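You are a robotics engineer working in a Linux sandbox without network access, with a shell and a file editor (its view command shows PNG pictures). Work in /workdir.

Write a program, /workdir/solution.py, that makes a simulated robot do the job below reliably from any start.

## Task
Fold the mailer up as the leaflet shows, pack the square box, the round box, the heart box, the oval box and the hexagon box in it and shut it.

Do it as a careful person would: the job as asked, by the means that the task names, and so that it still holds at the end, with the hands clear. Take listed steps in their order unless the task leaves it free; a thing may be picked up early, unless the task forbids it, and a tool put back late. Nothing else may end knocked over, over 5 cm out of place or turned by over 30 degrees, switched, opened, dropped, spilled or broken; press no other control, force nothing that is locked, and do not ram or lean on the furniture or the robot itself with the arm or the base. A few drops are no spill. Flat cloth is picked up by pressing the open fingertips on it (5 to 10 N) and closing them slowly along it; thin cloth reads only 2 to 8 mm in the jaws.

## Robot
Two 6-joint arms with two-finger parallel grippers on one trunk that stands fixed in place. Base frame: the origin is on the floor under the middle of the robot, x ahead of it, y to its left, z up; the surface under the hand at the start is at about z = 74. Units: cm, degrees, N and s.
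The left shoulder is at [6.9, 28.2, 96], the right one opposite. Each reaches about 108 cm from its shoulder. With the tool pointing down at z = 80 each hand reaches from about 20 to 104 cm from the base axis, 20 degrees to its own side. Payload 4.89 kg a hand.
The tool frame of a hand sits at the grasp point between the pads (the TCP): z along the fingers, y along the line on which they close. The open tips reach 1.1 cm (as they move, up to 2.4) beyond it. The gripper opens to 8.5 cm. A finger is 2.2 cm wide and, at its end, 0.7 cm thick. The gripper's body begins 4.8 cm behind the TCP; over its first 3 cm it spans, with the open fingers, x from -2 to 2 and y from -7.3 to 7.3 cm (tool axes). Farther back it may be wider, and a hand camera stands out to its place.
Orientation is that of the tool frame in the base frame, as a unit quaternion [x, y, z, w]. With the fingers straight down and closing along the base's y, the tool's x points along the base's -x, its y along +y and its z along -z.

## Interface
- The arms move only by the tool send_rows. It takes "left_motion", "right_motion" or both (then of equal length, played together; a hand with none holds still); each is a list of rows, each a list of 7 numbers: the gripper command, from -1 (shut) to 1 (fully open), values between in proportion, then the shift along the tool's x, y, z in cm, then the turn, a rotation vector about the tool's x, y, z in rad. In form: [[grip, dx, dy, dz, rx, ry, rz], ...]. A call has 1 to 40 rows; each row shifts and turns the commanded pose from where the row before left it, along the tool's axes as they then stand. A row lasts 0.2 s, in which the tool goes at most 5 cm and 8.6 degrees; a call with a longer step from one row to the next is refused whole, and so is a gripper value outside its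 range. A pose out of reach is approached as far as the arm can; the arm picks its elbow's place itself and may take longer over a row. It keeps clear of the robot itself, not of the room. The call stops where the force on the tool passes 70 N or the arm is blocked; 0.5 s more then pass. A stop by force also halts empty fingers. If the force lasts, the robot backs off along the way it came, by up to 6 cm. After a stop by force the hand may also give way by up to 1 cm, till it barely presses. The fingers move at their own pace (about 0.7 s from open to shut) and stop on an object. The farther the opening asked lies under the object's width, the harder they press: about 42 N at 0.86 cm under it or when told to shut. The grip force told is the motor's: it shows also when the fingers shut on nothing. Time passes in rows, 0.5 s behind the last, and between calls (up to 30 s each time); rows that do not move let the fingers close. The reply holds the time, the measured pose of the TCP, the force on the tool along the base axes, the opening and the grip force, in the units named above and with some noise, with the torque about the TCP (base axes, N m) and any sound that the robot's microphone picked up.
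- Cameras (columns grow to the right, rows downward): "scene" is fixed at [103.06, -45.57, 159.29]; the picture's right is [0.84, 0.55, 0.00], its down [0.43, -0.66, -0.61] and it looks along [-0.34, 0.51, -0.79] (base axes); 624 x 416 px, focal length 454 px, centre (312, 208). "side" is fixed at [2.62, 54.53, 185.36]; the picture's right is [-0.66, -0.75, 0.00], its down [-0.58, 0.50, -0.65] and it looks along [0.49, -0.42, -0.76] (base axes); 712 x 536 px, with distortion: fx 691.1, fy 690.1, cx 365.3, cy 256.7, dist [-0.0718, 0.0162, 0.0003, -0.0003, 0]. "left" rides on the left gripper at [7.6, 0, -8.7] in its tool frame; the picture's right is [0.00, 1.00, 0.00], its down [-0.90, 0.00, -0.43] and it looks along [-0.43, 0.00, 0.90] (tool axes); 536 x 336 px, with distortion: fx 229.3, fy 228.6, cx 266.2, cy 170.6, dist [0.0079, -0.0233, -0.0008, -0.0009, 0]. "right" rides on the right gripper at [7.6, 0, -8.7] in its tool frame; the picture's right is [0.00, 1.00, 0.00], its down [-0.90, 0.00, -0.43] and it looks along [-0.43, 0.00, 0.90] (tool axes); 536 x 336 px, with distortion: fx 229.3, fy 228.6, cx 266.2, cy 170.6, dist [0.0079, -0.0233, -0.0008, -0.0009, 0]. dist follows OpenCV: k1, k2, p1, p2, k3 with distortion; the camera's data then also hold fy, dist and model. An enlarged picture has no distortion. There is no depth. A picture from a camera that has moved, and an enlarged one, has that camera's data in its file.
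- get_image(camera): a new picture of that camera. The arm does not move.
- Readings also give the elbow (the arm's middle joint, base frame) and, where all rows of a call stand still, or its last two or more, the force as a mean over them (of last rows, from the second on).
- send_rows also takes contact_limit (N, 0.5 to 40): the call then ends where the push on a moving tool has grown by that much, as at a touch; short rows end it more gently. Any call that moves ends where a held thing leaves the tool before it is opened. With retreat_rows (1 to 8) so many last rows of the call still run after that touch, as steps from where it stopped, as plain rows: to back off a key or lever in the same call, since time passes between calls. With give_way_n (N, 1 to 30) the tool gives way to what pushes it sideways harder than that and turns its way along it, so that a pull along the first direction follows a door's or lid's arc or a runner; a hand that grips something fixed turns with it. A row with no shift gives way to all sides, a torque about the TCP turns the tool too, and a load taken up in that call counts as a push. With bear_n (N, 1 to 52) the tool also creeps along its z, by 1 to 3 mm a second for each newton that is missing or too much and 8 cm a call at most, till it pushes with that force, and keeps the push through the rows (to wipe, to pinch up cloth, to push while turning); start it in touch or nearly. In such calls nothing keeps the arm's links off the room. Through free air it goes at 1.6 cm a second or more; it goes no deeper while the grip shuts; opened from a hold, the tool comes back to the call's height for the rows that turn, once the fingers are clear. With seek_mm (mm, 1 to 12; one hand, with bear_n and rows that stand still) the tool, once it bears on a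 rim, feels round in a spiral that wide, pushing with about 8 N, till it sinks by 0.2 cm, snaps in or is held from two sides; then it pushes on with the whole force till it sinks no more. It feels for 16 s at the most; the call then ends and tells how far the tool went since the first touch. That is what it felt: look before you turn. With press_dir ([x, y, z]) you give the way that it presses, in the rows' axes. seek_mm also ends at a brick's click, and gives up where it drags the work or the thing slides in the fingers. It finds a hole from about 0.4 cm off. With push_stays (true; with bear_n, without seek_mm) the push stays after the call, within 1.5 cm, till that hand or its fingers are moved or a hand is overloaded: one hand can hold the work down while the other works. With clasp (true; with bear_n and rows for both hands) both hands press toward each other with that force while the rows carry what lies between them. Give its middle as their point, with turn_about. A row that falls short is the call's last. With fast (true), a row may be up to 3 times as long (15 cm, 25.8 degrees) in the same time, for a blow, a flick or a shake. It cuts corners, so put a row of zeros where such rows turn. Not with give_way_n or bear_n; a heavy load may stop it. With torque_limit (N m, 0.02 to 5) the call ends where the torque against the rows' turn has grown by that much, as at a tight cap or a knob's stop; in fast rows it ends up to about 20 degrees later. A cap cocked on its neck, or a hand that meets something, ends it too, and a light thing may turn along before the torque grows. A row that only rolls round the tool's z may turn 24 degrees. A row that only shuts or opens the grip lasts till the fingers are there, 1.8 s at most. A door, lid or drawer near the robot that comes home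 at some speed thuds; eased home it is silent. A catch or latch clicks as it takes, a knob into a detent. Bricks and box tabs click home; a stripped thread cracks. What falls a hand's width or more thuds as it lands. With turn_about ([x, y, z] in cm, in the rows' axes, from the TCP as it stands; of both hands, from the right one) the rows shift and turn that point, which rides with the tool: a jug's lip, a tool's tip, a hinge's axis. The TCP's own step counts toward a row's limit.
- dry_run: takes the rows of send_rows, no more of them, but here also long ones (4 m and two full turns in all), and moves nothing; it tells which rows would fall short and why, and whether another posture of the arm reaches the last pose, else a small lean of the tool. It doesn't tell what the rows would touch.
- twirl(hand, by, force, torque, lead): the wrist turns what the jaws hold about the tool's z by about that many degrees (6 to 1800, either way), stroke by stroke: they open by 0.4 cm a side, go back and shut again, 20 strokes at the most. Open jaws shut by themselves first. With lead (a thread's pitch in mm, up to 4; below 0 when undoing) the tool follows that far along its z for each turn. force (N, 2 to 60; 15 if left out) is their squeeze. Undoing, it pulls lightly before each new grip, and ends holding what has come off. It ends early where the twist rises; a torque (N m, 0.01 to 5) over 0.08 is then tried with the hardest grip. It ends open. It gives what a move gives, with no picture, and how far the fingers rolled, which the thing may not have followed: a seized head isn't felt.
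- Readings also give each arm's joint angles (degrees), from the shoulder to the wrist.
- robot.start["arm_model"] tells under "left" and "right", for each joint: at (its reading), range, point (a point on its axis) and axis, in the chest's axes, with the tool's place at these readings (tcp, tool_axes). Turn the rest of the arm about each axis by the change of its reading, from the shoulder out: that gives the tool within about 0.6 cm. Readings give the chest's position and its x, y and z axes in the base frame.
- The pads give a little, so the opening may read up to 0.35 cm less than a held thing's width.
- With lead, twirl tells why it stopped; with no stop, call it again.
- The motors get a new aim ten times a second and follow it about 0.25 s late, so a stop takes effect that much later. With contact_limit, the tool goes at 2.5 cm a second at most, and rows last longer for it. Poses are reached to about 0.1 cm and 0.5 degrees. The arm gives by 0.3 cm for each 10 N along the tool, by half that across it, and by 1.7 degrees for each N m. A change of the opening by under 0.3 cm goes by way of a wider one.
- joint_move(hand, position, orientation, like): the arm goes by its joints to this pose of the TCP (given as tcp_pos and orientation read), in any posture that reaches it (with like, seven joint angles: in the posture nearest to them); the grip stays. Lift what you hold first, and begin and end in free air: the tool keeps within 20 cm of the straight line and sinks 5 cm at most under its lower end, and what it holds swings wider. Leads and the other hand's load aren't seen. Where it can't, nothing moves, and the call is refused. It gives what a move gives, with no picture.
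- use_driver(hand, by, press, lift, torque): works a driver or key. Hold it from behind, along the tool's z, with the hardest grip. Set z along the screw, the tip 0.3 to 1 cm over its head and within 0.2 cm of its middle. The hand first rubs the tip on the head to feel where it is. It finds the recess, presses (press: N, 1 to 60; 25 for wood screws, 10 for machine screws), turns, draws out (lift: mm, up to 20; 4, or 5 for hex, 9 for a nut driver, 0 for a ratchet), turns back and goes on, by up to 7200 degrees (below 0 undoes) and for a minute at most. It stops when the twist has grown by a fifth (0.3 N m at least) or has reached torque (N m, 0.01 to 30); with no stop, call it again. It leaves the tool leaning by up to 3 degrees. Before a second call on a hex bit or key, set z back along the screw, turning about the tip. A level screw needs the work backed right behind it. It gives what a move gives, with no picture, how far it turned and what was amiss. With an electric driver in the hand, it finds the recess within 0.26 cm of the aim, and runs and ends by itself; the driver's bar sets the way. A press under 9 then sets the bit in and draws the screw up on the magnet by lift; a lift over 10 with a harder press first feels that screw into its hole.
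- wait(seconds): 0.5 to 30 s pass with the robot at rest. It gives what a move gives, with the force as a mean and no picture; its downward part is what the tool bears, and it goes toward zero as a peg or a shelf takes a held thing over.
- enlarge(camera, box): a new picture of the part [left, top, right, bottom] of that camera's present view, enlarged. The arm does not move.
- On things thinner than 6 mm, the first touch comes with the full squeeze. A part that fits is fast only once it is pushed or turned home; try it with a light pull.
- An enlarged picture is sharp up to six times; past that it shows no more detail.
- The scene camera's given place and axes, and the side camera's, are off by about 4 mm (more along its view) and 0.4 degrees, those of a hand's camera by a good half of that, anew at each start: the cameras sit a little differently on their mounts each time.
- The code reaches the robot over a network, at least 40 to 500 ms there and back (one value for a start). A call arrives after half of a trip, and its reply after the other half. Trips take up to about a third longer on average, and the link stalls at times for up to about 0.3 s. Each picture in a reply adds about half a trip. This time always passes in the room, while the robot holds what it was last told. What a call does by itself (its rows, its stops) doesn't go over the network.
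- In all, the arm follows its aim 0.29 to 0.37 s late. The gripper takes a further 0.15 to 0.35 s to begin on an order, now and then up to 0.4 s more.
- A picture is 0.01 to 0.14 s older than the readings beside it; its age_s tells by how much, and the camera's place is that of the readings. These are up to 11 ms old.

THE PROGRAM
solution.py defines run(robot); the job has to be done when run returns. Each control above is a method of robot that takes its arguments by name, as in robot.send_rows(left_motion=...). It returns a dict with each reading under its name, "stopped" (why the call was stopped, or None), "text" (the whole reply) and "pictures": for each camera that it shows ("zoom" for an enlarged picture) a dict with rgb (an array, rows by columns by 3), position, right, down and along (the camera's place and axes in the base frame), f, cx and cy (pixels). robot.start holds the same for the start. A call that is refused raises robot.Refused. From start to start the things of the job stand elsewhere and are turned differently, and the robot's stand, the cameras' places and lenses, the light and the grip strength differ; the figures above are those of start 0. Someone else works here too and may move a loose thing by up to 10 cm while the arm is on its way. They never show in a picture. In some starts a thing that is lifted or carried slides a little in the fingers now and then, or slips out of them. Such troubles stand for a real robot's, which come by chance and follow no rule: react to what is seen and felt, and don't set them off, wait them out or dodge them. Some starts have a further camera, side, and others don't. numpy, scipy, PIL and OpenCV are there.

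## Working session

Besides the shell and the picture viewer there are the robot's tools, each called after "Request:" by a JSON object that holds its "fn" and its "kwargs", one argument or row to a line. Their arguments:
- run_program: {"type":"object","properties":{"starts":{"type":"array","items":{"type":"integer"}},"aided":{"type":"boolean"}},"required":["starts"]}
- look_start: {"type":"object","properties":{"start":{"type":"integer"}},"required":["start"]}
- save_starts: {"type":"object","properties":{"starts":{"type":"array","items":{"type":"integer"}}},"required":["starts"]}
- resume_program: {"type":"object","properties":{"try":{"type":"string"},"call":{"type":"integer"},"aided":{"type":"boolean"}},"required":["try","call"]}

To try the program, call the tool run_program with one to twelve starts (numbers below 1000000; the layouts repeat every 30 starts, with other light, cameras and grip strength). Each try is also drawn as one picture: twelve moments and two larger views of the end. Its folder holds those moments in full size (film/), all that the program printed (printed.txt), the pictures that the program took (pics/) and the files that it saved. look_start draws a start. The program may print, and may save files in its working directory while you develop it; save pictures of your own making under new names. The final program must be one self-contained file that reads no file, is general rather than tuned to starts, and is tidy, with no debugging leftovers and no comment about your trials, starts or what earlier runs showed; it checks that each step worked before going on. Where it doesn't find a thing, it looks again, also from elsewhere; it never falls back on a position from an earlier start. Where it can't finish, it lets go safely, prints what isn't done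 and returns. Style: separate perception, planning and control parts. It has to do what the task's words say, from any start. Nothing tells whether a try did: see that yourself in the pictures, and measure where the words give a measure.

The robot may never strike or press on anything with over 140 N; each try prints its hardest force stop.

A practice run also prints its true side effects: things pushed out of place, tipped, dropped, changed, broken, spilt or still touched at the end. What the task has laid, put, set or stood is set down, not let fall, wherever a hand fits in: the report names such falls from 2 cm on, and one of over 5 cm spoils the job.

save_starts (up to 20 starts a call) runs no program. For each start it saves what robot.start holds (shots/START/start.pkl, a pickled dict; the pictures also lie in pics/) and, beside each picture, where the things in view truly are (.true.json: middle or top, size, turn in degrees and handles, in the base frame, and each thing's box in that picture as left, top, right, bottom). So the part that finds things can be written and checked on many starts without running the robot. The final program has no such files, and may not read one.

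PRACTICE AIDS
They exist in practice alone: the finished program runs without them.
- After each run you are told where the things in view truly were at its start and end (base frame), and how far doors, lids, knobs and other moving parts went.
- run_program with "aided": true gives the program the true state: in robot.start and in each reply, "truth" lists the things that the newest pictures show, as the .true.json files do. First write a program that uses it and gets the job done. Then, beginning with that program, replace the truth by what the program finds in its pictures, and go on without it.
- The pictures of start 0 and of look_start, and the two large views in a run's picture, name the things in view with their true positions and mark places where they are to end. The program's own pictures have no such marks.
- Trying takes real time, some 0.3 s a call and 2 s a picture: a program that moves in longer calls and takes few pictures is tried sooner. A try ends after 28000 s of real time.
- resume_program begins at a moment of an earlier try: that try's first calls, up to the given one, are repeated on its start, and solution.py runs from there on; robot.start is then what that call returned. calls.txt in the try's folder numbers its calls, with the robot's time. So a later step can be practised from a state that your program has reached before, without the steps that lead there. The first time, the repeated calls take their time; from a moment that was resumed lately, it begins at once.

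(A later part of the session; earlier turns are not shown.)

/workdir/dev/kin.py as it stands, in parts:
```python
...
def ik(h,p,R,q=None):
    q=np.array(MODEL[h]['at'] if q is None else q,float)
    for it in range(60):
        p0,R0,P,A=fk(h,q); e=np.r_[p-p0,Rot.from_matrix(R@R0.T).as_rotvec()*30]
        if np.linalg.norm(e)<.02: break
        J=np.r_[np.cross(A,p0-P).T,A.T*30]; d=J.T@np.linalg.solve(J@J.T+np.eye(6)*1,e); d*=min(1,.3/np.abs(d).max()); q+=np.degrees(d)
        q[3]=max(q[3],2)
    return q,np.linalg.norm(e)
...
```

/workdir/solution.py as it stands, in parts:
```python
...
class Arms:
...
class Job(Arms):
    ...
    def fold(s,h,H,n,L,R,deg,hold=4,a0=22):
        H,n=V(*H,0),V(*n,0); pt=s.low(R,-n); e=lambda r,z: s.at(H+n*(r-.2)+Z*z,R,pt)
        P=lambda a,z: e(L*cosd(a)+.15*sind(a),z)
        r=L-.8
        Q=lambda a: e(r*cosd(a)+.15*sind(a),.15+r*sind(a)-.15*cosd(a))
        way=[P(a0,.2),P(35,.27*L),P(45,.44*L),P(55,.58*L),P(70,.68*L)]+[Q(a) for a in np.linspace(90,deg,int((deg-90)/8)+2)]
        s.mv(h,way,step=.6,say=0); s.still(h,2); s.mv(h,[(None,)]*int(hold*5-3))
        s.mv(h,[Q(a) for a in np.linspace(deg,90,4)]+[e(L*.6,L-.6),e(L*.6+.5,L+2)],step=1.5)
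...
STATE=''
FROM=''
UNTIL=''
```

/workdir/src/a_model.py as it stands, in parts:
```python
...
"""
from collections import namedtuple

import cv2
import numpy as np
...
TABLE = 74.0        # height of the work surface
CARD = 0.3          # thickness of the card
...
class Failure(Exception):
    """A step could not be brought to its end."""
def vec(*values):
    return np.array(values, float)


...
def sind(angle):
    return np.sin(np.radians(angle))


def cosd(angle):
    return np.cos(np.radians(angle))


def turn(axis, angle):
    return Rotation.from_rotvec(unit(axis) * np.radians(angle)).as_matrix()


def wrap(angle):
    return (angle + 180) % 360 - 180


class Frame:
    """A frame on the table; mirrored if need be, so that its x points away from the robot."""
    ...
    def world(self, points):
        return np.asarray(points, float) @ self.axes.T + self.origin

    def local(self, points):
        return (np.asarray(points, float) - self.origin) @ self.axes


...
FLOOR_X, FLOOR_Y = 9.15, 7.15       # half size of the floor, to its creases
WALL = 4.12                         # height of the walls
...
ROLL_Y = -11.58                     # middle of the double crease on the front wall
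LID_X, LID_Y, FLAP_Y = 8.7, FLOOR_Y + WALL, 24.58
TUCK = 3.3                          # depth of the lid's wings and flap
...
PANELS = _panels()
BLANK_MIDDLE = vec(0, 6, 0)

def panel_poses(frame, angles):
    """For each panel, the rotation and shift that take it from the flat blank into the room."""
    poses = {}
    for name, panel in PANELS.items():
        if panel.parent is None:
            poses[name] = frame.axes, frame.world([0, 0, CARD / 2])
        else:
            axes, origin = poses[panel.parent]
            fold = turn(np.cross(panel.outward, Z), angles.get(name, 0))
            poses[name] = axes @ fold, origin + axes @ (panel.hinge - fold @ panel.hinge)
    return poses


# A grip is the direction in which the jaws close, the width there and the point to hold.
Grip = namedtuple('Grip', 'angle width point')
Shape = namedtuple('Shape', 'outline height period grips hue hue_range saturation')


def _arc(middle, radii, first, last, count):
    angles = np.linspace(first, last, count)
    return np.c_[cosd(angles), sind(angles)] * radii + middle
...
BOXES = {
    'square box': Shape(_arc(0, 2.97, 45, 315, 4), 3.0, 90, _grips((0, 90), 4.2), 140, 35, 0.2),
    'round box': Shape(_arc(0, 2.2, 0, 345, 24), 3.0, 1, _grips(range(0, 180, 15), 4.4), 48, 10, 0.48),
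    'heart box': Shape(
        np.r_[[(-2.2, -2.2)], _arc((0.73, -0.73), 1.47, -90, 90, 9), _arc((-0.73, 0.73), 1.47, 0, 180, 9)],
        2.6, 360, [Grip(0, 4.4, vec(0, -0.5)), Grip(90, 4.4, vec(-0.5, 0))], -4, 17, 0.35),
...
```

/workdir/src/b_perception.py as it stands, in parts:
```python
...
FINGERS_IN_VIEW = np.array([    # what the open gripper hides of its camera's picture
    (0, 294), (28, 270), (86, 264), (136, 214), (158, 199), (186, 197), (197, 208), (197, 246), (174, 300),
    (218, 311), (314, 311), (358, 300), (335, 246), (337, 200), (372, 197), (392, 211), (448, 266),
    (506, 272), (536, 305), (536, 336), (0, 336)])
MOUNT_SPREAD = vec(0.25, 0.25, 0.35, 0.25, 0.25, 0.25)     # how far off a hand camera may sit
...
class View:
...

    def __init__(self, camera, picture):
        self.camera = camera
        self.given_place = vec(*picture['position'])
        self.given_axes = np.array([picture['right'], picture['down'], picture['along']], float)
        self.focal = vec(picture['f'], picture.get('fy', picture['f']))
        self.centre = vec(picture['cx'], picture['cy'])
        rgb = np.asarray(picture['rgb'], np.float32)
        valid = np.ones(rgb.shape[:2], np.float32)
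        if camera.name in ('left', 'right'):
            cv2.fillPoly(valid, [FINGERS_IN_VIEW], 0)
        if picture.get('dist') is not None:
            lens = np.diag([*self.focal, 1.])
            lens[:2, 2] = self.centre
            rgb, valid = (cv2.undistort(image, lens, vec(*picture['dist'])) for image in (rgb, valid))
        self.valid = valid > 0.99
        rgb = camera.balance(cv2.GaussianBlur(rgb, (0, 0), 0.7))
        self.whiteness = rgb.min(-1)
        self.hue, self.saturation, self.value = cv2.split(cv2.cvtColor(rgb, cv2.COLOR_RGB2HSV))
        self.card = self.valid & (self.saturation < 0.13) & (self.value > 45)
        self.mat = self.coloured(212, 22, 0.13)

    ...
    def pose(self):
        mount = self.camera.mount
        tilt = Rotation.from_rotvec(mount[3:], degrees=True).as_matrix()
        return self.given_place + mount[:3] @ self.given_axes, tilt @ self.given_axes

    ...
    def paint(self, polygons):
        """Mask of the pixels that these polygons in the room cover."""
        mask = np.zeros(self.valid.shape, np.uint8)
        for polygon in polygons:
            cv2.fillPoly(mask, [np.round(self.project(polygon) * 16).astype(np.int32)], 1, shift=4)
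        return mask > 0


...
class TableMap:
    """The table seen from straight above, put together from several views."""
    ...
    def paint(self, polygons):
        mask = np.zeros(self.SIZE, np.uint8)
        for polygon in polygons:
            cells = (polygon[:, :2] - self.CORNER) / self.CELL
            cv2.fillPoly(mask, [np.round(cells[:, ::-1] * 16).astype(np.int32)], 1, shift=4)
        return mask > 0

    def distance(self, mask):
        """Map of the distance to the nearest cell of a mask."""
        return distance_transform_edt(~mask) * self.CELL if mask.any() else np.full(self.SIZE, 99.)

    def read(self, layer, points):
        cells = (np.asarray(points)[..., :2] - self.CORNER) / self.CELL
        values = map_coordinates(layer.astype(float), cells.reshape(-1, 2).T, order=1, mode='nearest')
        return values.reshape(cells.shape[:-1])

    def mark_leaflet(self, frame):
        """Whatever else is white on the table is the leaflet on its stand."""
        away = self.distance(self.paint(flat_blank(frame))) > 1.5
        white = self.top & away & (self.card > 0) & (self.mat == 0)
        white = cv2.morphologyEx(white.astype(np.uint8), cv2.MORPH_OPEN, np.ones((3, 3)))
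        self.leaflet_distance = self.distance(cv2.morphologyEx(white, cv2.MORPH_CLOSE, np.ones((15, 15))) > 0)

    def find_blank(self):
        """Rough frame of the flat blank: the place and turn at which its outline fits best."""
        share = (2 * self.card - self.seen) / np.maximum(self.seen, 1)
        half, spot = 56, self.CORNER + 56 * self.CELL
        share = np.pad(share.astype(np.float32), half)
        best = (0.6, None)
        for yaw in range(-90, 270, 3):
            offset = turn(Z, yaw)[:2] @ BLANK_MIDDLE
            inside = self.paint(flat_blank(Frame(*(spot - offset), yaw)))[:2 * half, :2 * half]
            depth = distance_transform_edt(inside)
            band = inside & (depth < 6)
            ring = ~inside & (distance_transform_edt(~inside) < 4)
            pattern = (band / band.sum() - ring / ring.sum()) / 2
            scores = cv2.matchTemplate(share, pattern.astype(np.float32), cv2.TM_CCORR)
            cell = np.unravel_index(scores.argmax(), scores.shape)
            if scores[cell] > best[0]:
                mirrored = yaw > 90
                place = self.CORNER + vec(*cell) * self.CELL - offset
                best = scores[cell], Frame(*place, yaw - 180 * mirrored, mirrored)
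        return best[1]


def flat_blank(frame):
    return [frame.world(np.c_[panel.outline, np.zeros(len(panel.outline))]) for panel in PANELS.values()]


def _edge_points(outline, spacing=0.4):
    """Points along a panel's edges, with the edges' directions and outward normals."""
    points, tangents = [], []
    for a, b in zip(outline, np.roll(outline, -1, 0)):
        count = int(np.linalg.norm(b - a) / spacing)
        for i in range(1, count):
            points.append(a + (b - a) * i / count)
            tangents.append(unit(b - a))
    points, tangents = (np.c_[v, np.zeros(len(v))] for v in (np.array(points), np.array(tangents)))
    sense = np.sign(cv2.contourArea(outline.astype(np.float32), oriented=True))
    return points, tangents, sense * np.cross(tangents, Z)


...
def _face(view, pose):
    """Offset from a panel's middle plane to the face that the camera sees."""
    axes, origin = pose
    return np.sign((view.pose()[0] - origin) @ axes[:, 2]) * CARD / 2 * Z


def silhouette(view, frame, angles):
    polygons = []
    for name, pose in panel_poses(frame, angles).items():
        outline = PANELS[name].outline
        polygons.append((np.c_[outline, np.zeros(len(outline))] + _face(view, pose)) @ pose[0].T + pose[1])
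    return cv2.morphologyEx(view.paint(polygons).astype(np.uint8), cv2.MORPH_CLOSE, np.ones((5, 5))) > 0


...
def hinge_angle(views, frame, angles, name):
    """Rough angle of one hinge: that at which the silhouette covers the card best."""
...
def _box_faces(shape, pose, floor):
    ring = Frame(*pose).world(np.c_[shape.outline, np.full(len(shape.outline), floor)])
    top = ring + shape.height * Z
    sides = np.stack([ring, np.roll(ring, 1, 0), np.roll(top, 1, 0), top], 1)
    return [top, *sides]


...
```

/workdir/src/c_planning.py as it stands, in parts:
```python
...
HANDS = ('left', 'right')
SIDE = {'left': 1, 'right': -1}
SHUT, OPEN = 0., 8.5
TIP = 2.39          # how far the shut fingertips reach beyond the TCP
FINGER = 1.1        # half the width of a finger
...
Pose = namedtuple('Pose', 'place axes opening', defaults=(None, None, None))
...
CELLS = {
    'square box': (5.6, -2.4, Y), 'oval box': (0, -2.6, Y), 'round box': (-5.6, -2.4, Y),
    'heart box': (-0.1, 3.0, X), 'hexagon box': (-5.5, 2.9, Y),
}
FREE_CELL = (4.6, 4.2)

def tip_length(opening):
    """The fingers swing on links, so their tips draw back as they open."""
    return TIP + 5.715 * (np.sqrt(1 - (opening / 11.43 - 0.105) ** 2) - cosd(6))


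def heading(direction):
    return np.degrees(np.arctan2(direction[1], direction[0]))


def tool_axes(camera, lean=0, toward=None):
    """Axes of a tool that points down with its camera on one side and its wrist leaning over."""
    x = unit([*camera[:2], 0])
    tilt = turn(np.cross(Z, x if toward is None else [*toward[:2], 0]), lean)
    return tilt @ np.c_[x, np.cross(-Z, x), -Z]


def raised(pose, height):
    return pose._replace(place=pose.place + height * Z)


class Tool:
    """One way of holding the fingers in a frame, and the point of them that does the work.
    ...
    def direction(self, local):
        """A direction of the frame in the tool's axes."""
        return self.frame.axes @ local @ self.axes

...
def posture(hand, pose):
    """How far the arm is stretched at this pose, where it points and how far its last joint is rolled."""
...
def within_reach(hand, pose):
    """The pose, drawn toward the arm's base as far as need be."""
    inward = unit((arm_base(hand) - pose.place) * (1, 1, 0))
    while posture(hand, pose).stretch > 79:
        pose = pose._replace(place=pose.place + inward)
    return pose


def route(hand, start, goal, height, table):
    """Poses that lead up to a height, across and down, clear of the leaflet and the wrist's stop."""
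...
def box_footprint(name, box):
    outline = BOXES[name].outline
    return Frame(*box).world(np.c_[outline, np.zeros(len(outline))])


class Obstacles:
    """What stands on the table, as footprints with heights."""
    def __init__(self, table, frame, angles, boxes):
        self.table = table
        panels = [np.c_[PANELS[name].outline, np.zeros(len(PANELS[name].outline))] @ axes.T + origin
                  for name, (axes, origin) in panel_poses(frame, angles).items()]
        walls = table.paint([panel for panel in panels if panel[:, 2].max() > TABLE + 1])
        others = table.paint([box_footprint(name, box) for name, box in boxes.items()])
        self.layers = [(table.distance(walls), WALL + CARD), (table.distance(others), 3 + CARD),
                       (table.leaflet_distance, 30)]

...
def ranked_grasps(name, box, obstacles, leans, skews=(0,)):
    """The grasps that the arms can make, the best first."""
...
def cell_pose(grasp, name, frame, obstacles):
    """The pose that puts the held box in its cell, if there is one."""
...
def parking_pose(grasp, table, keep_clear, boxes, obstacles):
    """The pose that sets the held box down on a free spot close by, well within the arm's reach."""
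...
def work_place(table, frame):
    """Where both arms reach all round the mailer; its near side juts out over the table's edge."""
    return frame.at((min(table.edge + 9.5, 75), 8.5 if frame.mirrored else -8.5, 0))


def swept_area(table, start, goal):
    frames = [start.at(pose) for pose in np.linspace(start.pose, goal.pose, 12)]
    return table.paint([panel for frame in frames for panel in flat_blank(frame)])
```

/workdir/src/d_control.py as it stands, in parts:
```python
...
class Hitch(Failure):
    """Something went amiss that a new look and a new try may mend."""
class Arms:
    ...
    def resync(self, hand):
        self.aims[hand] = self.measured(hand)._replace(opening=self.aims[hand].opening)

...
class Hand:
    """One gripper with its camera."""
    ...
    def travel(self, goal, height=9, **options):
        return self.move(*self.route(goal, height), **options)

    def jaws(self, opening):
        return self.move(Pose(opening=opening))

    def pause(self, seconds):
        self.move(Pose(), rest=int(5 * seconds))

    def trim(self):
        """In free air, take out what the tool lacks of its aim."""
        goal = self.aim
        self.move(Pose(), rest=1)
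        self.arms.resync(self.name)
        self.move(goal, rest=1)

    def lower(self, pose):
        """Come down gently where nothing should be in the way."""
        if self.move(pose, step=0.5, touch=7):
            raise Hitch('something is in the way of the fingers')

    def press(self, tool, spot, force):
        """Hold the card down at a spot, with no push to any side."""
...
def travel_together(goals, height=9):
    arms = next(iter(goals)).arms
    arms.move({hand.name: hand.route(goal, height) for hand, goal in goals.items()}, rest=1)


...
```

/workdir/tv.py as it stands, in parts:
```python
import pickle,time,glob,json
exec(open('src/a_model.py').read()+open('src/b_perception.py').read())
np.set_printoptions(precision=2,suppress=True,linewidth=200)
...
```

```bash
cd /workdir && python3 - <<'E'
import re
p='src/c_planning.py'; s=open(p).read()
s=s.replace("'heart box': (-0.1, 3.0, X), 'hexagon box': (-5.5, 2.9, Y),","'heart box': (0.6, 3.2, X), 'hexagon box': (-5.2, 2.9, X),").replace("FREE_CELL = (4.6, 4.2)","FREE_CELL = (4.8, 4.4)")
open(p,'w').write(s)
p='src/a_model.py'; s=open(p).read()
s=s.replace("from collections import namedtuple\n","from collections import namedtuple\nfrom itertools import product\n")
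s=s.replace('''def panel_poses(frame, angles):''','''def panel_poses(frame, angles):''')
s=s.replace('''    return poses


# A grip''','''    return poses


def panel_polygons(frame, angles=None):
    """The outlines of the panels in the room; without angles, those of the flat blank."""
    return [solid(PANELS[name].outline) @ axes.T + origin
            for name, (axes, origin) in panel_poses(frame, angles or {}).items()]


# A grip''')
s=s.replace('''def wrap(angle):''','''def solid(outline, z=0.):
    return np.c_[outline, np.full(len(outline), z)]


def wrap(angle):''')
open(p,'w').write(s)
p='src/b_perception.py'; s=open(p).read()
s=s.replace('''def flat_blank(frame):
    return [frame.world(np.c_[panel.outline, np.zeros(len(panel.outline))]) for panel in PANELS.values()]


''','')
s=s.replace('''    def find_blank(self):
        """Rough frame of the flat blank: the place and turn at which its outline fits best."""''','''    def find_mailer(self, angles):
        """Rough frame of the mailer: the place and turn at which its outline fits best."""''')
s=s.replace("self.paint(flat_blank(Frame(*(spot - offset), yaw)))","self.paint(panel_polygons(Frame(*(spot - offset), yaw), angles))").replace("flat_blank(","panel_polygons(")
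s=s.replace("def __init__(self, camera, picture):","def __init__(self, camera, picture, jaws_open=True):")
s=s.replace('''        if camera.name in ('left', 'right'):
            cv2.fillPoly(valid, [FINGERS_IN_VIEW], 0)
''','''        cv2.fillPoly(valid, [FINGERS_IN_VIEW if jaws_open else cv2.convexHull(FINGERS_IN_VIEW)], 0)
''')
s=s.replace('''        outline = PANELS[name].outline
        polygons.append((np.c_[outline, np.zeros(len(outline))] + _face(view, pose)) @ pose[0].T + pose[1])''','''        polygons.append((solid(PANELS[name].outline) + _face(view, pose)) @ pose[0].T + pose[1])''')
s=s.replace("(np.c_[v, np.zeros(len(v))] for v in (np.array(points), np.array(tangents)))","solid(points), solid(tangents)")
s=s.replace("np.c_[shape.outline, np.full(len(shape.outline), floor)]","solid(shape.outline, floor)")
s=s.replace("(506, 272), (536, 305), (536, 336), (0, 336)])","(506, 272), (536, 305), (536, 336), (0, 336)], np.int32)")
open(p,'w').write(s)
p='src/c_planning.py'; s=open(p).read()
s=s.replace('''    outline = BOXES[name].outline
    return Frame(*box).world(np.c_[outline, np.zeros(len(outline))])''','''    return Frame(*box).world(solid(BOXES[name].outline))''')
s=s.replace('''        panels = [np.c_[PANELS[name].outline, np.zeros(len(PANELS[name].outline))] @ axes.T + origin
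                  for name, (axes, origin) in panel_poses(frame, angles).items()]
        walls = table.paint([panel for panel in panels if panel[:, 2].max() > TABLE + 1])''','''        walls = table.paint([panel for panel in panel_polygons(frame, angles) if panel[:, 2].max() > TABLE + 1])''').replace("flat_blank(","panel_polygons(")
open(p,'w').write(s)
E
cat > src/e_job.py <<'E'


# =============================================================================
# The job
# =============================================================================

ENDS = {'near': -1, 'far': 1}
SIDES = [end + ' side' for end in ENDS]
WINGS = [end + ' wing' for end in ENDS]
FRONT_LOCKED = {'front wall': 90, 'wall top': 92, 'inner wall': 87}
TOWARD_ROBOT = -X


class Job:
    """The steps of the job, and what is known so far of the things on the table."""

    def __init__(self, robot):
        self.arms = Arms(robot)
        self.hands = {name: Hand(self.arms, name) for name in HANDS}
        self.table = None
        self.frame = None       # of the mailer
        self.angles = {}        # of its creases; 0 if not named
        self.boxes = {}         # x, y and turn of each box
        self.packed = []
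        self.held = None        # the grasp, while a box is in a hand

    @property
    def lid_hand(self):
        return self.hands['right' if self.frame.mirrored else 'left']

    @property
    def front_hand(self):
        return self.hands['left' if self.frame.mirrored else 'right']

    def tool(self, *args, **kwargs):
        return Tool(self.frame, *args, **kwargs)

    def rest_pose(self, hand):
        return Pose(vec(62, 42 * SIDE[hand.name], TABLE + 26), tool_axes(TOWARD_ROBOT), OPEN)

    def withdraw(self, *hands):
        travel_together({hand: self.rest_pose(hand) for hand in hands or self.hands.values()}, height=20)

    # ---- looking ------------------------------------------------------------

    def view_from(self, hand, place, camera=TOWARD_ROBOT):
        hand.travel(within_reach(hand.name, Pose(vec(*place), tool_axes(camera), OPEN)), rest=1)
        return hand.look()

    def overviews(self):
        """Views of the whole table, a few at a time, from ever other places."""
        for x, y, z in ((70, 28, 40), (80, 38, 32), (60, 18, 45)):
            views = []
            for hand in self.hands.values():
                self.withdraw(*(other for other in self.hands.values() if other is not hand))
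                views += [self.view_from(hand, (x, across * SIDE[hand.name], TABLE + z)) for across in (y, y - 24)]
            yield views

    def note_boxes(self, views, least=0.6):
        for name in BOXES:
            score, box = max((find_box(view, name, self.table) for view in views), key=lambda found: found[0])
            known = self.boxes.get(name)
            if score > least and (known is None or np.linalg.norm(box[:2] - known[:2]) > 1.5):
                self.boxes[name] = box

    def survey(self):
        views = []
        for more in self.overviews():
            views += more
            self.table = TableMap(views)
            self.frame = self.table.find_mailer({})
            if self.frame is not None:
                self.note_boxes(views, 0.45)
                if len(self.boxes) == len(BOXES):
                    break
        if self.frame is None:
            raise Failure('the mailer is not to be seen')
        self.frame = fit_mailer(views, self.frame, {})[0]
        self.table.mark_leaflet(self.frame)
        for hand in self.hands.values():
            hand.table = self.table
        self.calibrate()

    def calibrate(self):
        """Learn how the hand cameras sit from views of the flat blank from several sides."""
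        middle, views = self.frame.world(BLANK_MIDDLE), []
        for hand in reversed(self.hands.values()):
            side = SIDE[hand.name]
            for camera, offset in (((-1, 0), (1, 0, 24)), ((0, side), (-2, 6 * side, 22)),
                                   ((-1, side), (-2, 12 * side, 18))):
                views.append(self.view_from(hand, middle + offset, camera))
            self.withdraw(hand)
        self.frame, _, share = fit_mailer(views, self.frame, {}, calibrate=True)
        if share < 0.8:
            for hand in self.hands.values():
                hand.camera.mount[:] = 0
            raise Hitch('the mailer is not where it was')

    def look_pose(self, hand, shy=0):
        """From here a hand sees the mailer; with `shy`, from farther out, beside the other hand."""
        y, camera = (-5 - shy, -Y) if hand is self.front_hand else (21 + shy / 2, Y)
        return within_reach(hand.name, self.tool(camera).at((0, y, 19), OPEN))

    def fit(self, views, hinges=()):
        """Update the mailer's frame and these hinges; False if it isn't where it was."""
        angles = dict(self.angles)
        for name in hinges:
            angles[name] = hinge_angle(views, self.frame, angles, name)
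        frame, angles, share = fit_mailer(views, self.frame, angles, hinges)
        if share < 0.55:
            return False
        self.frame, self.angles = frame, angles
        return True

    def inspect(self, hinges=()):
        """Look at the mailer with both hands, and search for it if it has gone."""
        searches = self.overviews()
        while True:
            hands = self.front_hand, self.lid_hand
            travel_together({hand: self.look_pose(hand) for hand in hands})
            views = [hand.look() for hand in hands]
            if self.fit(views, hinges):
                self.note_boxes(views)
                return
            views = next(searches, None)
            if views is None:
                raise Failure('the mailer is not to be seen')
            self.withdraw()
            frame = TableMap(views).find_mailer(self.angles) or self.frame
            self.frame = fit_mailer(views, frame, self.angles)[0]
            self.note_boxes(views)

    def clamp(self, holder, spot, force, lean=25, toward=None):
        """Hold the mailer down with one hand and make sure with the other that it lies as thought."""
        looker = self.lid_hand if holder is self.front_hand else self.front_hand
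        looker.travel(self.look_pose(looker, shy=7))
        toward = toward or (0, 1 if holder is self.lid_hand else -1)
        holder.press(self.tool(toward, lean), spot, force)
        before, view = self.frame, looker.look()
        if not self.fit([view]) or np.any(np.abs(self.frame.pose - before.pose) > (1, 1, 4)):
            raise Hitch('the mailer has moved')
        self.note_boxes([view])
        if self.boxes_near(self.table.paint(panel_polygons(self.frame, self.angles)), 5):
            raise Hitch('a box is in the way')

    # ---- making room --------------------------------------------------------

    def boxes_near(self, area, distance):
        room = self.table.distance(area)
        return [name for name, box in self.boxes.items()
                if name not in self.packed and self.table.read(room, box) < distance]

    def settle(self):
        """Have the mailer lie at the work place, with no box close to it."""
        for _ in range(8):
            goal = work_place(self.table, self.frame)
            miss = goal.pose - self.frame.pose
            in_place = np.all(np.abs(miss) < (0.9, 1.5, 3))
            swept = swept_area(self.table, self.frame, self.frame if in_place else goal)
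            final = self.table.paint(panel_polygons(self.frame if in_place else goal, self.angles))
            crowd = {*self.boxes_near(final, 5.8), *([] if in_place else self.boxes_near(swept, 4.7))}
            if in_place and not crowd:
                return
            for name in sorted(crowd):
                self.move_box(name, swept)
            if not crowd:
                self.drag(self.frame.at(self.frame.pose + miss + np.clip(0.2 * miss, -1.5, 1.5)))
            self.inspect()
        raise Failure('the mailer does not get to the work place')

    def drag(self, goal):
        """Slide the mailer over the table under two fingertips."""
        def fingertips(frame, z):
            return {hand: Tool(frame, (-1, 0.6 * side), 20).at((0, y, z), SHUT)
                    for hand, side, y in ((self.front_hand, -1, -3), (self.lid_hand, 1, 19))}

        def move(frames, z, **options):
            ways = [fingertips(frame, z) for frame in frames]
            return self.arms.move({hand.name: [way[hand] for way in ways] for hand in ways[0]}, **options)

        travel_together(fingertips(self.frame, 6))
        if move([self.frame], 1.2, step=0.5, touch=7):
            raise Hitch('something is in the way of the fingers')
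        move([self.frame], -0.15, step=0.6, rest=2)
        move([self.frame.at(pose) for pose in np.linspace(self.frame.pose, goal.pose, 16)[1:]], -0.15, step=1.2)
        move([goal], 8)
        self.frame = goal
        if not self.fit([self.view_from(self.front_hand, goal.world((0, -8, 24)), goal.axes @ -Y)]):
            self.frame = TableMap([self.front_hand.look()]).find_mailer(self.angles) or goal

    # ---- folding ------------------------------------------------------------

    def raise_sides(self):
        hand = self.front_hand
        self.clamp(self.lid_hand, (0, 5.5), 40)
        for name, outward in zip(SIDES, (-X, X)):
            if self.angles.get(name, 0) < 70:
                hinge = FLOOR_X * outward
                if self.angles.get(name, 0) < 15:
                    pry(hand, self.tool(TOWARD_ROBOT, 8, -Y, lead=-outward), hinge + 2 * Y, outward, 4.1, 14, 42)
                else:
                    hand.travel(self.tool(TOWARD_ROBOT, lead=-outward).at(hinge + 4.8 * outward + 0.5 * Z, SHUT))
                fold(hand, self.tool(TOWARD_ROBOT, 30, -Y, lead=-outward), hinge, outward, 4.1, 160, 8)
                self.angles[name] = 85
        self.inspect(SIDES)
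        if min(self.angles[name] for name in SIDES) < 70:
            raise Hitch('a side does not stand')

    def fold_ear(self, hand, across, along):
        """Swing the ear at one corner round its upright crease."""
        tool, hinge = self.tool(along * Y, 15), vec(9.65 * across, 6.85 * along, 1.9)

        def at(angle, offset=0):
            length = vec(-across * sind(angle), along * cosd(angle), 0)
            normal = vec(across * cosd(angle), along * sind(angle), 0)
            contact = np.r_[-np.clip(3 * tool.direction(normal)[:2], -1, 1) * (FINGER, 0.85), TIP]
            return tool.at(hinge + 3.7 * length + 0.15 * normal + offset, SHUT, contact)

        hand.travel(at(0, 2.2 * across * X + 4 * Z))
        hand.lower(at(0, 2.2 * across * X))
        hand.move(*map(at, np.linspace(0, 140, 15)), step=1, rest=20)
        hand.move(*map(at, np.linspace(140, 65, 5)), at(65, 7 * Z), step=1.5)

    def fold_ears(self):
        ears = []
        for row, along, hand, holder, spot, force in (
                ('front', -1, self.front_hand, self.lid_hand, (0, 3), 25),
                ('back', 1, self.lid_hand, self.front_hand, (0, -3), 25)):
            names = {f'{end} {row} ear': across for end, across in ENDS.items()}
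            ears += names
            if min(self.angles.get(name, 0) for name in names) < 55:
                self.clamp(holder, spot, force)
            for name, across in names.items():
                if self.angles.get(name, 0) < 55:
                    self.fold_ear(hand, across, along)
                    self.angles[name] = 80
        self.inspect(SIDES + ears)
        if min(self.angles[name] for name in ears) < 55:
            raise Hitch('an ear is not folded in')

    def crease_inner_wall(self):
        """Break the double crease while the front wall still lies flat, so that it rolls over later."""
        hand = self.front_hand
        self.clamp(self.lid_hand, (0, -8.3), 40, lean=35)
        pry(hand, self.tool(-Y, 2, lead=Y), ROLL_Y * Y, -Y, 4.3, 16, 48)

        def at(r, z, lean):
            return self.tool(-Y, lean, lead=Y).at((0, ROLL_Y - r, z))

        hand.move(at(4.2, 0.15, 3), at(3.8, 0.3, 8), at(3, 0.9, 20), at(2, 1.8, 25), at(0.7, 2.9, 25),
                  step=0.5, rest=10)
        hand.move(at(2.2, 2.2, 20), at(5, 2, 0), at(5, 9, 0), step=1.5)
        self.angles.update({'wall top': 20, 'inner wall': 20})

    def straighten_sides(self):
        hand = self.front_hand
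        for outward in (-X, X):
            tool = self.tool(TOWARD_ROBOT, 30, -Y, lead=-outward)
            outside, inside = (tool.at(reach * outward + (0, -1, 2.8), SHUT) for reach in (11, 9))
            hand.travel(outside)
            hand.move(inside, step=0.5, rest=4)
            hand.move(outside)

    def raise_front_wall(self):
        hand = self.front_hand

        def at(r, z, lean):
            return self.tool(-Y, lean, lead=Y).at((0, -FLOOR_Y - r, z), SHUT)

        def round_foot(angle, r):
            return at(r * cosd(angle), r * sind(angle), 25)

        def round_top(angle):
            return at(0.15 * cosd(angle) - 3.1 * sind(angle), 4.25 + 3.1 * cosd(angle) + 0.15 * sind(angle),
                      25 - angle / 6)

        hand.travel(at(9.45, 1, 0))
        hand.move(at(7.2, 1.1, 25), round_foot(20, 7), round_foot(35, 6.9), step=0.5)
        hand.move(*[round_foot(angle, 6.9) for angle in (45, 60, 75)], round_foot(89, 7), step=0.7, rest=2)
        hand.move(*map(round_top, (15, 30, 45, 60, 70)), step=0.7, rest=15)
        hand.move(round_top(30), round_foot(75, 7.3), round_foot(55, 9), round_foot(50, 14), step=1.5)
        self.angles.update({'front wall': 50, 'wall top': 50, 'inner wall': 50})

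    def roll_front_wall(self):
        """Come down astride the wall and pinch it, which brings its tabs over their slots."""
        hand = self.front_hand

        def astride(y, z, lean, opening, toward=-Y):
            tool = self.tool(TOWARD_ROBOT, lean, toward)
            return tool.at((-4.5, y, z), opening, vec(0, -tool.direction(Y)[1].round() * opening / 2,
                                                      tip_length(opening)))

        hand.move(astride(-16, 9, 45, 3.2), astride(-14, 4.2, 45, 3.2), rest=2)
        for y, z, lean in ((-10, 4.2, 45), (-7.5, 3.7, 45), (-7.4, 3.4, 30), (-7.35, 3, 15), (-7.35, 2.3, 0)):
            hand.move(astride(y, z, lean, 3.2), step=0.6, swing=4, rest=2)
        hand.move(astride(-7.7, 2.3, 0, 3.2))
        hand.jaws(2.5)
        hand.move(astride(-7.35, 1.2, 10, 2.5, TOWARD_ROBOT), step=0.4, rest=2)
        hand.move(astride(-7.35, 1.1, 10, 1.6, TOWARD_ROBOT)._replace(opening=None))
        hand.jaws(SHUT)
        hand.move(astride(-7.35, 1.1, 10, 0.95, TOWARD_ROBOT)._replace(opening=None), rest=2)
        if not 0.6 < hand.pose.opening < 1.4:
            raise Hitch('the front wall is not rolled over')

    def lock_front_wall(self):
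        """Press on the rolled wall and ease the pinch, so that the tabs click home."""
        pincher, presser, tool = self.front_hand, self.lid_hand, self.tool(Y, 35)
        self.arms.clicks = 0
        presser.travel(tool.at((6, -6.6, 5.5), SHUT), rest=2)
        for z in (3.0, 2.5, 2.0):
            presser.move(tool.at((6, -6.6, z)), step=0.5, rest=2)
            if presser.force[2] > 42:
                break
        for opening in (0.7, 2.2):
            pincher.move(Pose(opening=opening), rest=2)
        for hand in (pincher, presser):
            self.arms.resync(hand.name)
            hand.move(raised(hand.aim, 9))

    def fold_front(self):
        if not self.angles.get('inner wall'):
            self.crease_inner_wall()
            self.lid_hand.press(self.tool(Y, 25), (0, 3.5), 30)
        else:
            self.clamp(self.lid_hand, (0, 3.5), 30)
        self.straighten_sides()
        self.raise_front_wall()
        self.roll_front_wall()
        self.lock_front_wall()
        if self.arms.clicks < 2:
            raise Hitch('the tabs have not clicked home')
        self.angles.update(FRONT_LOCKED)
        self.angles.update({name: 90 for name in SIDES + [end + ' front ear' for end in ENDS]})
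        self.inspect()

    def fold_tuck(self):
        """Fold the wings and the flap.  The flap is left a little short: its spring holds the lid shut."""
        hand = self.lid_hand
        self.clamp(self.front_hand, (0, 14), 40, lean=30)
        for name, outward in zip(WINGS, (-X, X)):
            if self.angles.get(name, 0) < 87:
                hinge = LID_X * outward + 17.5 * Y
                if self.angles.get(name, 0) < 15:
                    pry(hand, self.tool(TOWARD_ROBOT, 8, Y, lead=-outward), hinge, outward, TUCK, 14, 45)
                else:
                    hand.travel(self.tool(TOWARD_ROBOT, lead=-outward).at(hinge + 4 * outward + 0.5 * Z, SHUT))
                fold(hand, self.tool(TOWARD_ROBOT, 30, Y, lead=-outward), hinge + 2 * Y, outward, TUCK, 170, 8)
                self.angles[name] = 95
        if self.angles.get('flap', 0) < 15:
            pry(hand, self.tool(Y, 2, lead=-Y), FLAP_Y * Y, Y, TUCK, 17, 48)
            fold(hand, self.tool(Y, 3, lead=-Y), FLAP_Y * Y, Y, TUCK, 138, 4)
            self.angles['flap'] = 82
        self.inspect(WINGS + ['flap'])
        if min(self.angles[name] for name in WINGS + ['flap']) < 60:
            raise Hitch('the wings and the flap do not stand')

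    # ---- packing ------------------------------------------------------------

    def obstacles(self, name):
        others = {other: box for other, box in self.boxes.items() if other != name}
        return Obstacles(self.table, self.frame, self.angles, others)

    def search_box(self, name):
        self.boxes.pop(name, None)
        for views in self.overviews():
            self.note_boxes(views, 0.45)
            if name in self.boxes:
                self.withdraw()
                return
        raise Failure(f'the {name} is not to be seen')

    def plan_move(self, name, keep_clear=None):
        """A grasp, the pose at which to let go and whether that is in the mailer.

        A box that cannot go straight into its cell is parked first, as is one that is only in the way.
        """
        box, obstacles = self.boxes[name], self.obstacles(name)
        if keep_clear is None:
            for grasp in ranked_grasps(name, box, obstacles, (0, -10, 10, -20, 20)):
                goal = cell_pose(grasp, name, self.frame, obstacles)
                if goal is not None:
                    return grasp, goal, True
            keep_clear = self.table.paint(panel_polygons(self.frame, self.angles))
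        others = {other: box for other, box in self.boxes.items() if other != name}
        skews = (0, -20, 20, -40, 40) if BOXES[name].period > 1 else (0,)
        for leans, skews in (((0, -12, 12, -24, 24), (0,)), ((-50, -42, -30, 0, 30, 42, 50), skews)):
            for grasp in ranked_grasps(name, box, obstacles, leans, skews)[:12]:
                goal = parking_pose(grasp, self.table, keep_clear, others, obstacles)
                if goal is not None:
                    return grasp, goal, False
        raise Failure(f'no grasp of the {name} is within reach')

    def approach(self, name, keep_clear):
        """Hover over a box until it is seen just where the grasp expects it; returns the plan."""
        if name not in self.boxes:
            self.search_box(name)
        sure = False
        for _ in range(6):
            grasp, goal, packing = self.plan_move(name, keep_clear)
            hand = self.hands[grasp.hand]
            hover = Pose(grasp.pose.place - 7 * grasp.pose.axes[:, 2], grasp.pose.axes, OPEN)
            if sure and np.linalg.norm(hover.place - hand.aim.place) < 1.5 and np.trace(hover.axes.T @ hand.aim.axes) > 2.8:
                return grasp, goal, packing
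            self.clear_way(hand)
            hand.travel(hover, height=7, rest=1)
            score, box = find_box(hand.look(), name, self.table)
            sure = score > 0.6
            if not sure:
                score, box = find_box(self.view_from(hand, (*self.boxes[name][:2], TABLE + 24)), name, self.table)
            if score > 0.5:
                self.boxes[name] = box
            else:
                self.search_box(name)
        raise Hitch(f'the {name} is not seen clearly')

    def clear_way(self, hand):
        other, = (other for other in self.hands.values() if other is not hand)
        if np.linalg.norm(other.aim.place - self.rest_pose(other).place) > 1:
            self.withdraw(other)

    def move_box(self, name, keep_clear=None):
        """Take a box to its cell, or else to a free spot; True if it went to its cell."""
        grasp, goal, packing = self.approach(name, keep_clear)
        hand = self.hands[grasp.hand]
        hand.move(grasp.pose._replace(place=grasp.pose.place - 4.5 * grasp.pose.axes[:, 2]))
        hand.trim()
        hand.lower(grasp.pose)
        hand.jaws(SHUT)
        width = hand.pose.opening
        if not grasp.width - 0.8 < width < grasp.width + 1.3:
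            raise Hitch(f'the {name} is not in the jaws')
        self.held = grasp
        self.carry(hand, raised(goal, 5.4)._replace(opening=SHUT))
        if packing:
            if not self.fit([hand.look()]):
                raise Hitch('the mailer has moved')
            goal = cell_pose(grasp, name, self.frame, self.obstacles(name)) or goal
            hand.move(raised(goal, 5.4)._replace(opening=SHUT), step=1)
        hand.trim()
        self.set_down(hand, goal, width)
        shift = goal.axes @ grasp.pose.axes.T
        place = goal.place + shift @ (Frame(*grasp.box).origin - grasp.pose.place)
        self.boxes[name] = vec(*place[:2], grasp.box[2] + heading(shift[:, 0]))
        return packing

    def carry(self, hand, goal):
        start = hand.aim._replace(place=vec(*hand.aim.place[:2], goal.place[2]))
        way = route(hand.name, start, goal, 0, self.table)
        if hand.move(start, step=1.5) or hand.move(*way, step=3, rest=1) or hand.pose.opening < 2:
            self.held = None
            raise Hitch('the box has slipped out of the fingers')

    def set_down(self, hand, goal, width):
        hand.move(raised(goal, -0.4)._replace(opening=None), step=0.3, touch=4)
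        if hand.pose.place[2] > goal.place[2] + 1.4:
            raise Hitch('the box does not go all the way down')
        hand.jaws(width + 0.9)
        self.held = None
        hand.move(raised(hand.aim, 7), step=1.5)

    def pack_box(self, name):
        for _ in range(3):
            if self.move_box(name):
                break
        else:
            raise Failure(f'the {name} cannot be brought within reach of the mailer')
        hand = min(self.hands.values(), key=lambda hand: np.linalg.norm(hand.aim.place - self.frame.origin))
        view = self.view_from(hand, self.frame.world((3, 2, 22)))
        if not self.fit([view]):
            raise Hitch('the mailer has moved')
        score, box = find_box(view, name, self.table, CARD)
        if score < 0.5 or np.linalg.norm(self.frame.local([*box[:2], 0])[:2] - CELLS[name][:2]) > 1.0:
            raise Hitch(f'the {name} does not stand in its place')
        self.boxes[name] = box
        self.packed.append(name)

    # ---- shutting -----------------------------------------------------------

    def raise_back_wall(self):
        """Lift the lid by its near wing until the back wall stands, and let the crease set."""
        hand = self.lid_hand
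        self.clamp(self.front_hand, FREE_CELL, 40, lean=30, toward=(0.4, -1))

        def pinch(y, z, lean, opening=None):
            axes = turn(X, -lean) @ turn(Y, 5) @ tool_axes(-Y)
            x, _, along = (self.frame.axes @ axes).T
            return Pose(self.frame.world((-8.5, y, z)) - (TIP - 1) * along, np.c_[x, np.cross(along, x), along], opening)

        def lifted(wall, lid):
            y = FLOOR_Y + WALL * cosd(wall) + 3.63 * cosd(lid) - 2.25 * sind(lid)
            z = CARD / 2 + WALL * sind(wall) + 3.63 * sind(lid) + 2.25 * cosd(lid)
            return pinch(y, z, 43 - lid)

        hand.travel(pinch(18, 10, 43, 2.5))
        hand.move(pinch(16.6, 6.5, 43))
        hand.lower(pinch(14.9, 2.4, 43))
        hand.jaws(SHUT)
        if not 0.1 < hand.pose.opening < 0.7:
            raise Hitch('the wing is not in the jaws')
        self.angles['back wall'] = 44
        hand.move(*[lifted(angle, 0.62 * angle) for angle in np.arange(8, 97, 8)], step=0.5, swing=4, rest=40)
        hand.move(*[lifted(angle, 58) for angle in (80, 65, 50)], step=1, rest=2)
        hand.jaws(2.5)
        hand.pause(0.5)
        self.arms.resync(hand.name)
        self.front_hand.travel(self.look_pose(self.front_hand, shy=7))
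        hand.move(*[Pose(hand.aim.place + self.frame.axes @ offset) for offset in ((0, -2.5, 4), (-6, 0, 14))])
        hand.travel(self.tool(TOWARD_ROBOT).at((-14, 18, 26), SHUT), height=20)

    def shut_lid(self):
        """Push the lid over.  A fingertip on the front wall holds the mailer and guides the flap in."""
        guide, hand = self.front_hand, self.lid_hand
        guide_tool, tool = self.tool(-Y, 12, lead=Y), self.tool(Y, 35, lead=-Y)
        if not self.fit([guide.look()], ['back wall']):
            raise Hitch('the mailer has moved')
        guide_tool, tool = self.tool(-Y, 12, lead=Y), self.tool(Y, 35, lead=-Y)
        guide.travel(guide_tool.at((0, -6.3, 5.6), SHUT))
        guide.trim()
        guide.move(guide_tool.at((0, -6.3, 4.1)), step=0.5, rest=2)

        def behind(foot, r, angle, gap=0.15):
            point = (0, FLOOR_Y + r * cosd(angle) + gap * sind(angle), foot + r * sind(angle) - gap * cosd(angle))
            return tool.at(point, SHUT)

        def on_wall(angle, r=9.5):
            return behind(CARD / 2, WALL + r, angle)

        def on_lid(angle, gap=0.15):
            return behind(CARD / 2 + WALL, 9.5, angle, gap)

        hand.travel(tool.at((0, 27, 22), SHUT), height=20)
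        hand.move(on_wall(25, 13), rest=2)
        hand.move(on_wall(36, 12.5), on_wall(50, 11.5), *map(on_wall, (65, 78, 90)),
                  *map(on_lid, range(98, 151, 8)), step=1, rest=2)
        for angle in (156, 161, 165, 169):
            hand.move(on_lid(angle), step=0.7, rest=2)
        guide.move(guide_tool.at((0, -6.3, 4.9)), guide_tool.at((0, -7.5, 5)), guide_tool.at((0, -14, 10)), step=1.5)
        hand.move(*map(on_lid, (173, 177, 180)), on_lid(180, -0.2), step=0.4, rest=2)
        self.arms.robot.wait(seconds=30)
        hand.move(on_lid(175), on_lid(165), step=0.3, rest=2)
        hand.move(tool.at((0, 12, 22)), step=2)
        self.angles.update({'back wall': 87, 'lid': 89, 'flap': 89})

    # ---- the whole ----------------------------------------------------------

    def steps(self):
        yield 'find the things', self.survey
        yield 'bring the mailer to the work place', self.settle
        yield 'raise the sides', self.raise_sides
        yield 'fold the ears in', self.fold_ears
        yield 'fold the front wall over', self.fold_front
        yield 'fold the wings and the flap', self.fold_tuck
        for name in BOXES:
            yield f'pack the {name}', partial(self.pack_box, name)
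        yield 'raise the back wall', self.raise_back_wall
        yield 'shut the lid', self.shut_lid

    def let_go(self):
        """Put down what is held, and lift both hands out of the work."""
        for hand in self.hands.values():
            self.arms.resync(hand.name)
            if self.held is not None and self.held.hand == hand.name:
                self.carry(hand, raised(self.held.pose, 5.4)._replace(opening=SHUT))
                self.set_down(hand, self.held.pose, self.held.width)
            elif hand.aim.opening == SHUT and hand.pose.opening > 0.1:
                hand.jaws(hand.pose.opening + 1.5)
            hand.move(raised(hand.aim, max(0, TABLE + 13 - hand.aim.place[2])), step=1.5)

    def persist(self, step, tries=4):
        for attempt in range(tries):
            try:
                if attempt:
                    self.let_go()
                    if step != self.survey:
                        self.inspect()
                        if step != self.settle and len(self.packed) == 0:
                            self.settle()
                return step()
            except Hitch as hitch:
                print(f'{hitch}; trying again')
                trouble = hitch
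        raise Failure(trouble)


def run(robot):
    job = Job(robot)
    steps = list(job.steps())
    try:
        while steps:
            job.persist(steps[0][1])
            steps.pop(0)
    except (Failure, robot.Refused) as failure:
        print(f'Stopped: {failure}.  Not done: {", ".join(title for title, _ in steps)}.')
        job.let_go()
    job.withdraw()
E
sed -i 's/^from itertools import product/from functools import partial\nfrom itertools import product/' src/a_model.py
cat > dev/shim.py <<'E'


# ---------------- dev shim ----------------
import pickle, base64, zlib, time, traceback, builtins, copy
np.set_printoptions(precision=2, suppress=True, linewidth=220)
class DEV: n=0; truth=None; log=None; job=None; rows=[]; looks=[]; stage=''; t=0
def log(*a): builtins.print(*a, file=DEV.log, flush=True)
def say(*a): builtins.print(*a); log(*a)
def print(*a): say(f'  !! [{DEV.n}]', *a)
def short(n): return ''.join(w[0] for w in n.split()[1:])
def tstate(T):
    j=DEV.job; out=' '.join(sorted(short(t['name'])+'='+str(round(t['now'])) for t in T if 'now' in t))
    for t in T:
        if t['name']=='mailer' and j.frame is not None:
            out+=f" dM={np.array(t['centre'][:2])-j.frame.pose[:2]} {(t['yaw']-j.frame.pose[2]+90)%180-90:.1f}"
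    return out
class Spy:
    def __init__(s,r): s.r=r; s.start=r.start; s.Refused=r.Refused
    def __getattr__(s,k):
        def f(**kw):
            DEV.n+=1; r=getattr(s.r,k)(**kw); DEV.t=r.get('t',DEV.t)
            if r.get('truth'): DEV.truth=r['truth']
            if k=='get_image':
                DEV.pic=r['pictures'][kw['camera']]
            if k=='send_rows':
                j=DEV.job; fr=j.frame or Frame(0,0,0)
                msg=[l[:240] for l in r['text'].split('\n') if not l.startswith(('left_','right_','t:','chest','left joints allow','right joints allow'))]
                for h in HANDS:
                    if h+'_motion' in kw:
                        p=vec(*r[h+'_tcp_pos']); log(f"[{DEV.n}] {r['t']:.0f} {h[0]}{len(kw[h+'_motion'])} p={fr.local(p)} e={(p-j.arms.aims[h].place)@fr.axes} F={vec(*r[h+'_wrist_force'])@fr.axes} o={r[h+'_opening']}",*msg)
                if msg and not all(('held thing' in m or 'click' in m or 'contact_limit' in m or 'touch' in m) for m in msg): builtins.print(f'  [{DEV.n}]',*msg)
                DEV.rows.append((DEV.n,DEV.stage,DEV.buf)); DEV.buf=[]
            return r
        return f
DEV.buf=[]
_row=Arms._row
def row(s,h,p): DEV.buf.append((h,tuple(p))); return _row(s,h,p)
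Arms._row=row
_look=Hand.look
def look(s):
    v=_look(s); j=DEV.job; p=dict(DEV.pic); p['rgb']=cv2.imencode('.png',np.asarray(p['rgb']))[1].tobytes(); v.n=DEV.n
    DEV.looks.append(dict(n=DEV.n,stage=DEV.stage,hand=s.name,pic=p,open=s.pose.opening>8.2,truth=DEV.truth,mount=s.camera.mount.copy(),gain=s.camera.gain,
        frame=None if j.frame is None else (j.frame.pose.copy(),j.frame.mirrored),angles=dict(j.angles)))
    v.truth=DEV.truth or []
    return v
Hand.look=look
_fm=fit_mailer
def fit_mailer(views,frame,angles,free=(),**kw):
    f,a,q=_fm(views,frame,angles,free,**kw); j=DEV.job; old=j.frame; j.frame=f
    T=list({t['name']:t for v in views for t in v.truth}.values())
    log(f'   FIT {[v.n for v in views]} q={q:.2f} {f.pose} d={f.pose-frame.pose}',{k:round(float(a[k])) for k in free},'|',tstate(T)); j.frame=old
    return f,a,q
_fb=find_box
def find_box(view,name,*a):
    r=_fb(view,name,*a); t={t['name']:t for t in view.truth}.get(name)
    if r[1] is not None and r[0]>.4: log(f'   BOX {view.n} {name} {r[0]:.2f} {r[1]}',*([r[1][:2]-t['centre'][:2],round((r[1][2]-t['yaw'])%BOXES[name].period),t['tilt']] if t else []))
    return r
def save(name):
    j=DEV.job; r,rd=j.arms.robot,j.arms.reading; j.arms.robot=j.arms.reading=None
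    def plain(o):
        if isinstance(o,(Pose,Grasp)): return ('#'+type(o).__name__,[plain(x) for x in o])
        if isinstance(o,Frame): return ('#Frame',[*o.pose,o.mirrored])
        return o
    st=dict(n=DEV.n,aims={h:plain(a) for h,a in j.arms.aims.items()},cams={h:(x.camera.gain,x.camera.mount) for h,x in j.hands.items()},
        job={k:plain(v) for k,v in j.__dict__.items() if k not in('arms','hands','table')},
        table=None if j.table is None else dict(top=j.table.top,edge=j.table.edge,leaflet=j.table.leaflet_distance==0))
    j.arms.robot,j.arms.reading=r,rd
    pickle.dump(st,open(f'ck_{name}.pkl','wb'))
def load(j,st):
    def full(o):
        if isinstance(o,tuple) and o and isinstance(o[0],str) and o[0][0]=='#': return globals()[o[0][1:]](*[full(x) for x in o[1]])
        return o
    DEV.n=st['n']; j.arms.aims={h:full(a) for h,a in st['aims'].items()}
    j.__dict__.update({k:full(v) for k,v in st['job'].items()})
    t=TableMap.__new__(TableMap); t.xy=np.stack(np.indices(t.SIZE),-1)*t.CELL+t.CORNER; t.top=st['table']['top']; t.edge=st['table']['edge']; t.leaflet_distance=t.distance(st['table']['leaflet']); j.table=t
    for h,x in j.hands.items(): x.camera.gain,x.camera.mount=st['cams'][h]; x.table=t
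def run(robot):
    DEV.log=open('log.txt','w'); spy=Spy(robot); job=DEV.job=Job(spy); steps=list(job.steps()); i0=0; t0=time.process_time()
    if STATE: load(job,pickle.loads(zlib.decompress(base64.b64decode(STATE)))); i0=FROM
    try:
        for i,(title,step) in list(enumerate(steps))[i0:]:
            save(i); DEV.stage=title; log(f'==== {i} {title} (call {DEV.n})')
            job.persist(step,**({'tries':TRIES} if TRIES else {}))
            if VERBOSE or i==len(steps)-1: say(f'{i} {title}: call {DEV.n} t={DEV.t:.0f}',tstate(DEV.truth or []))
            if i==UNTIL: save(i+1); break
        else: job.withdraw()
    except Exception as e:
        say('FAILED in',DEV.stage,'call',DEV.n,repr(e) if isinstance(e,Failure) else traceback.format_exc()[-900:])
    finally:
        pickle.dump(dict(rows=DEV.rows,looks=DEV.looks),open('dev.pkl','wb')); say('cpu',round(time.process_time()-t0),'t',DEV.t)
E
cat > mk.py <<'E'
"""mk.py [final] | [until=N] [from=RUN:STEP] [tries=N] [v=1]"""
import sys,base64,pickle,glob,zlib
o=dict(a.split('=') for a in sys.argv[1:] if '=' in a)
src=''.join(open(f).read() for f in sorted(glob.glob('src/[a-z]_*.py')))
if 'final' not in sys.argv:
    st='';fr=0
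    if 'from' in o:
        r,fr=o['from'].split(':'); d=glob.glob(f'runs/{r}*')[0]; b=open(f'{d}/ck_{fr}.pkl','rb').read(); st=base64.b64encode(zlib.compress(b)).decode()
        print('resume',d[5:],'call',pickle.loads(b)['n'])
    src+=open('dev/shim.py').read()+f"\nSTATE={st!r}\nFROM={fr}\nUNTIL={o.get('until',-1)}\nTRIES={o.get('tries',0)}\nVERBOSE={o.get('v',0)}\n"
compile(src,'s','exec'); open('solution.py','w').write(src)
E
python3 mk.py tries=1 v=1 && cat > tmp3.py <<'E'
import sys; sys.path.insert(0,'dev')
import kin
exec(open('solution.py').read().split('# ---------------- dev')[0])
rng=np.random.default_rng(0)
for i in range(12):
    h=HANDS[i%2]; R=tool_axes((cosd(a:=rng.uniform(90,270)),sind(a)),rng.uniform(0,40),rng.normal(size=2)); p=vec(rng.uniform(60,85),rng.uniform(-10,40)*SIDE[h],78)
    q,e=kin.ik(h,p,R); P=posture(h,Pose(p,R,0)); print(h,round(e,1),q.round(0),np.round([P.stretch,np.sqrt(42.5**2+39.2**2+2*42.5*39.2*cosd(q[3])),P.bearing,P.roll],1))
fr=Frame(70,-8,0)
print([heading(p.axes[:,0]).round() for p in route('left',Tool(fr,(.3,1)).at((0,10,10),0),Tool(fr,(-.2,-1),20).at((0,10,10),0),9,None)])
print([heading(p.axes[:,0]).round() for p in route('right',Tool(fr,(.3,1)).at((0,10,10),0),Tool(fr,(.2,-1),20).at((0,10,10),0),9,None)])
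E
python3 tmp3.py
```

```text
left 0.0 [ -6.  52.   0.  66. 107.  89.  19.] [68.5 68.5  5.7 18.9]
right 0.0 [ 22.  61.   0.  62. 147.  72.   6.] [70.  70.  21.6 -6.1]
left 0.0 [  9.  53.   0.  67. 121.  91.  73.] [68.3 68.3 -8.8 73.1]
right 0.0 [ 11.  49.   0.  77. 124. 107.  47.] [ 64.   64.   10.5 -46.8]
left 0.0 [  9.  46.   0.  85. 138. 103.  29.] [60.4 60.4 -9.2 29.1]
right 0.0 [ 23.  52.   0.  70. 120. 105. -10.] [67.1 67.1 23.3 10.4]
left 0.0 [  8.  54.   0.  68. 108.  57.   1.] [67.7 67.7 -7.6  0.9]
right 0.0 [  3.  37.   0.  96. 125.  79. -15.] [54.6 54.6  2.8 15. ]
left 76.7 [  30.  128.    0.    2. -369.  113.  -42.] [ 91.2  81.7 -30.2 -39.6]
right 0.0 [ 31.  54.   0.  64. 112.  93.  60.] [ 69.2  69.2  30.5 -60.1]
left 0.0 [  5.  39.   0.  92. 123.  91. -12.] [ 56.7  56.7  -5.2 -11.9]
right 0.0 [-17.  49.   0.  77. 103.  59.  31.] [ 64.1  64.1 -17.  -30.7]
[np.float64(73.0), np.float64(166.0), np.float64(-101.0), np.float64(-101.0)]
[np.float64(73.0), np.float64(177.0), np.float64(-79.0), np.float64(-79.0)]
```

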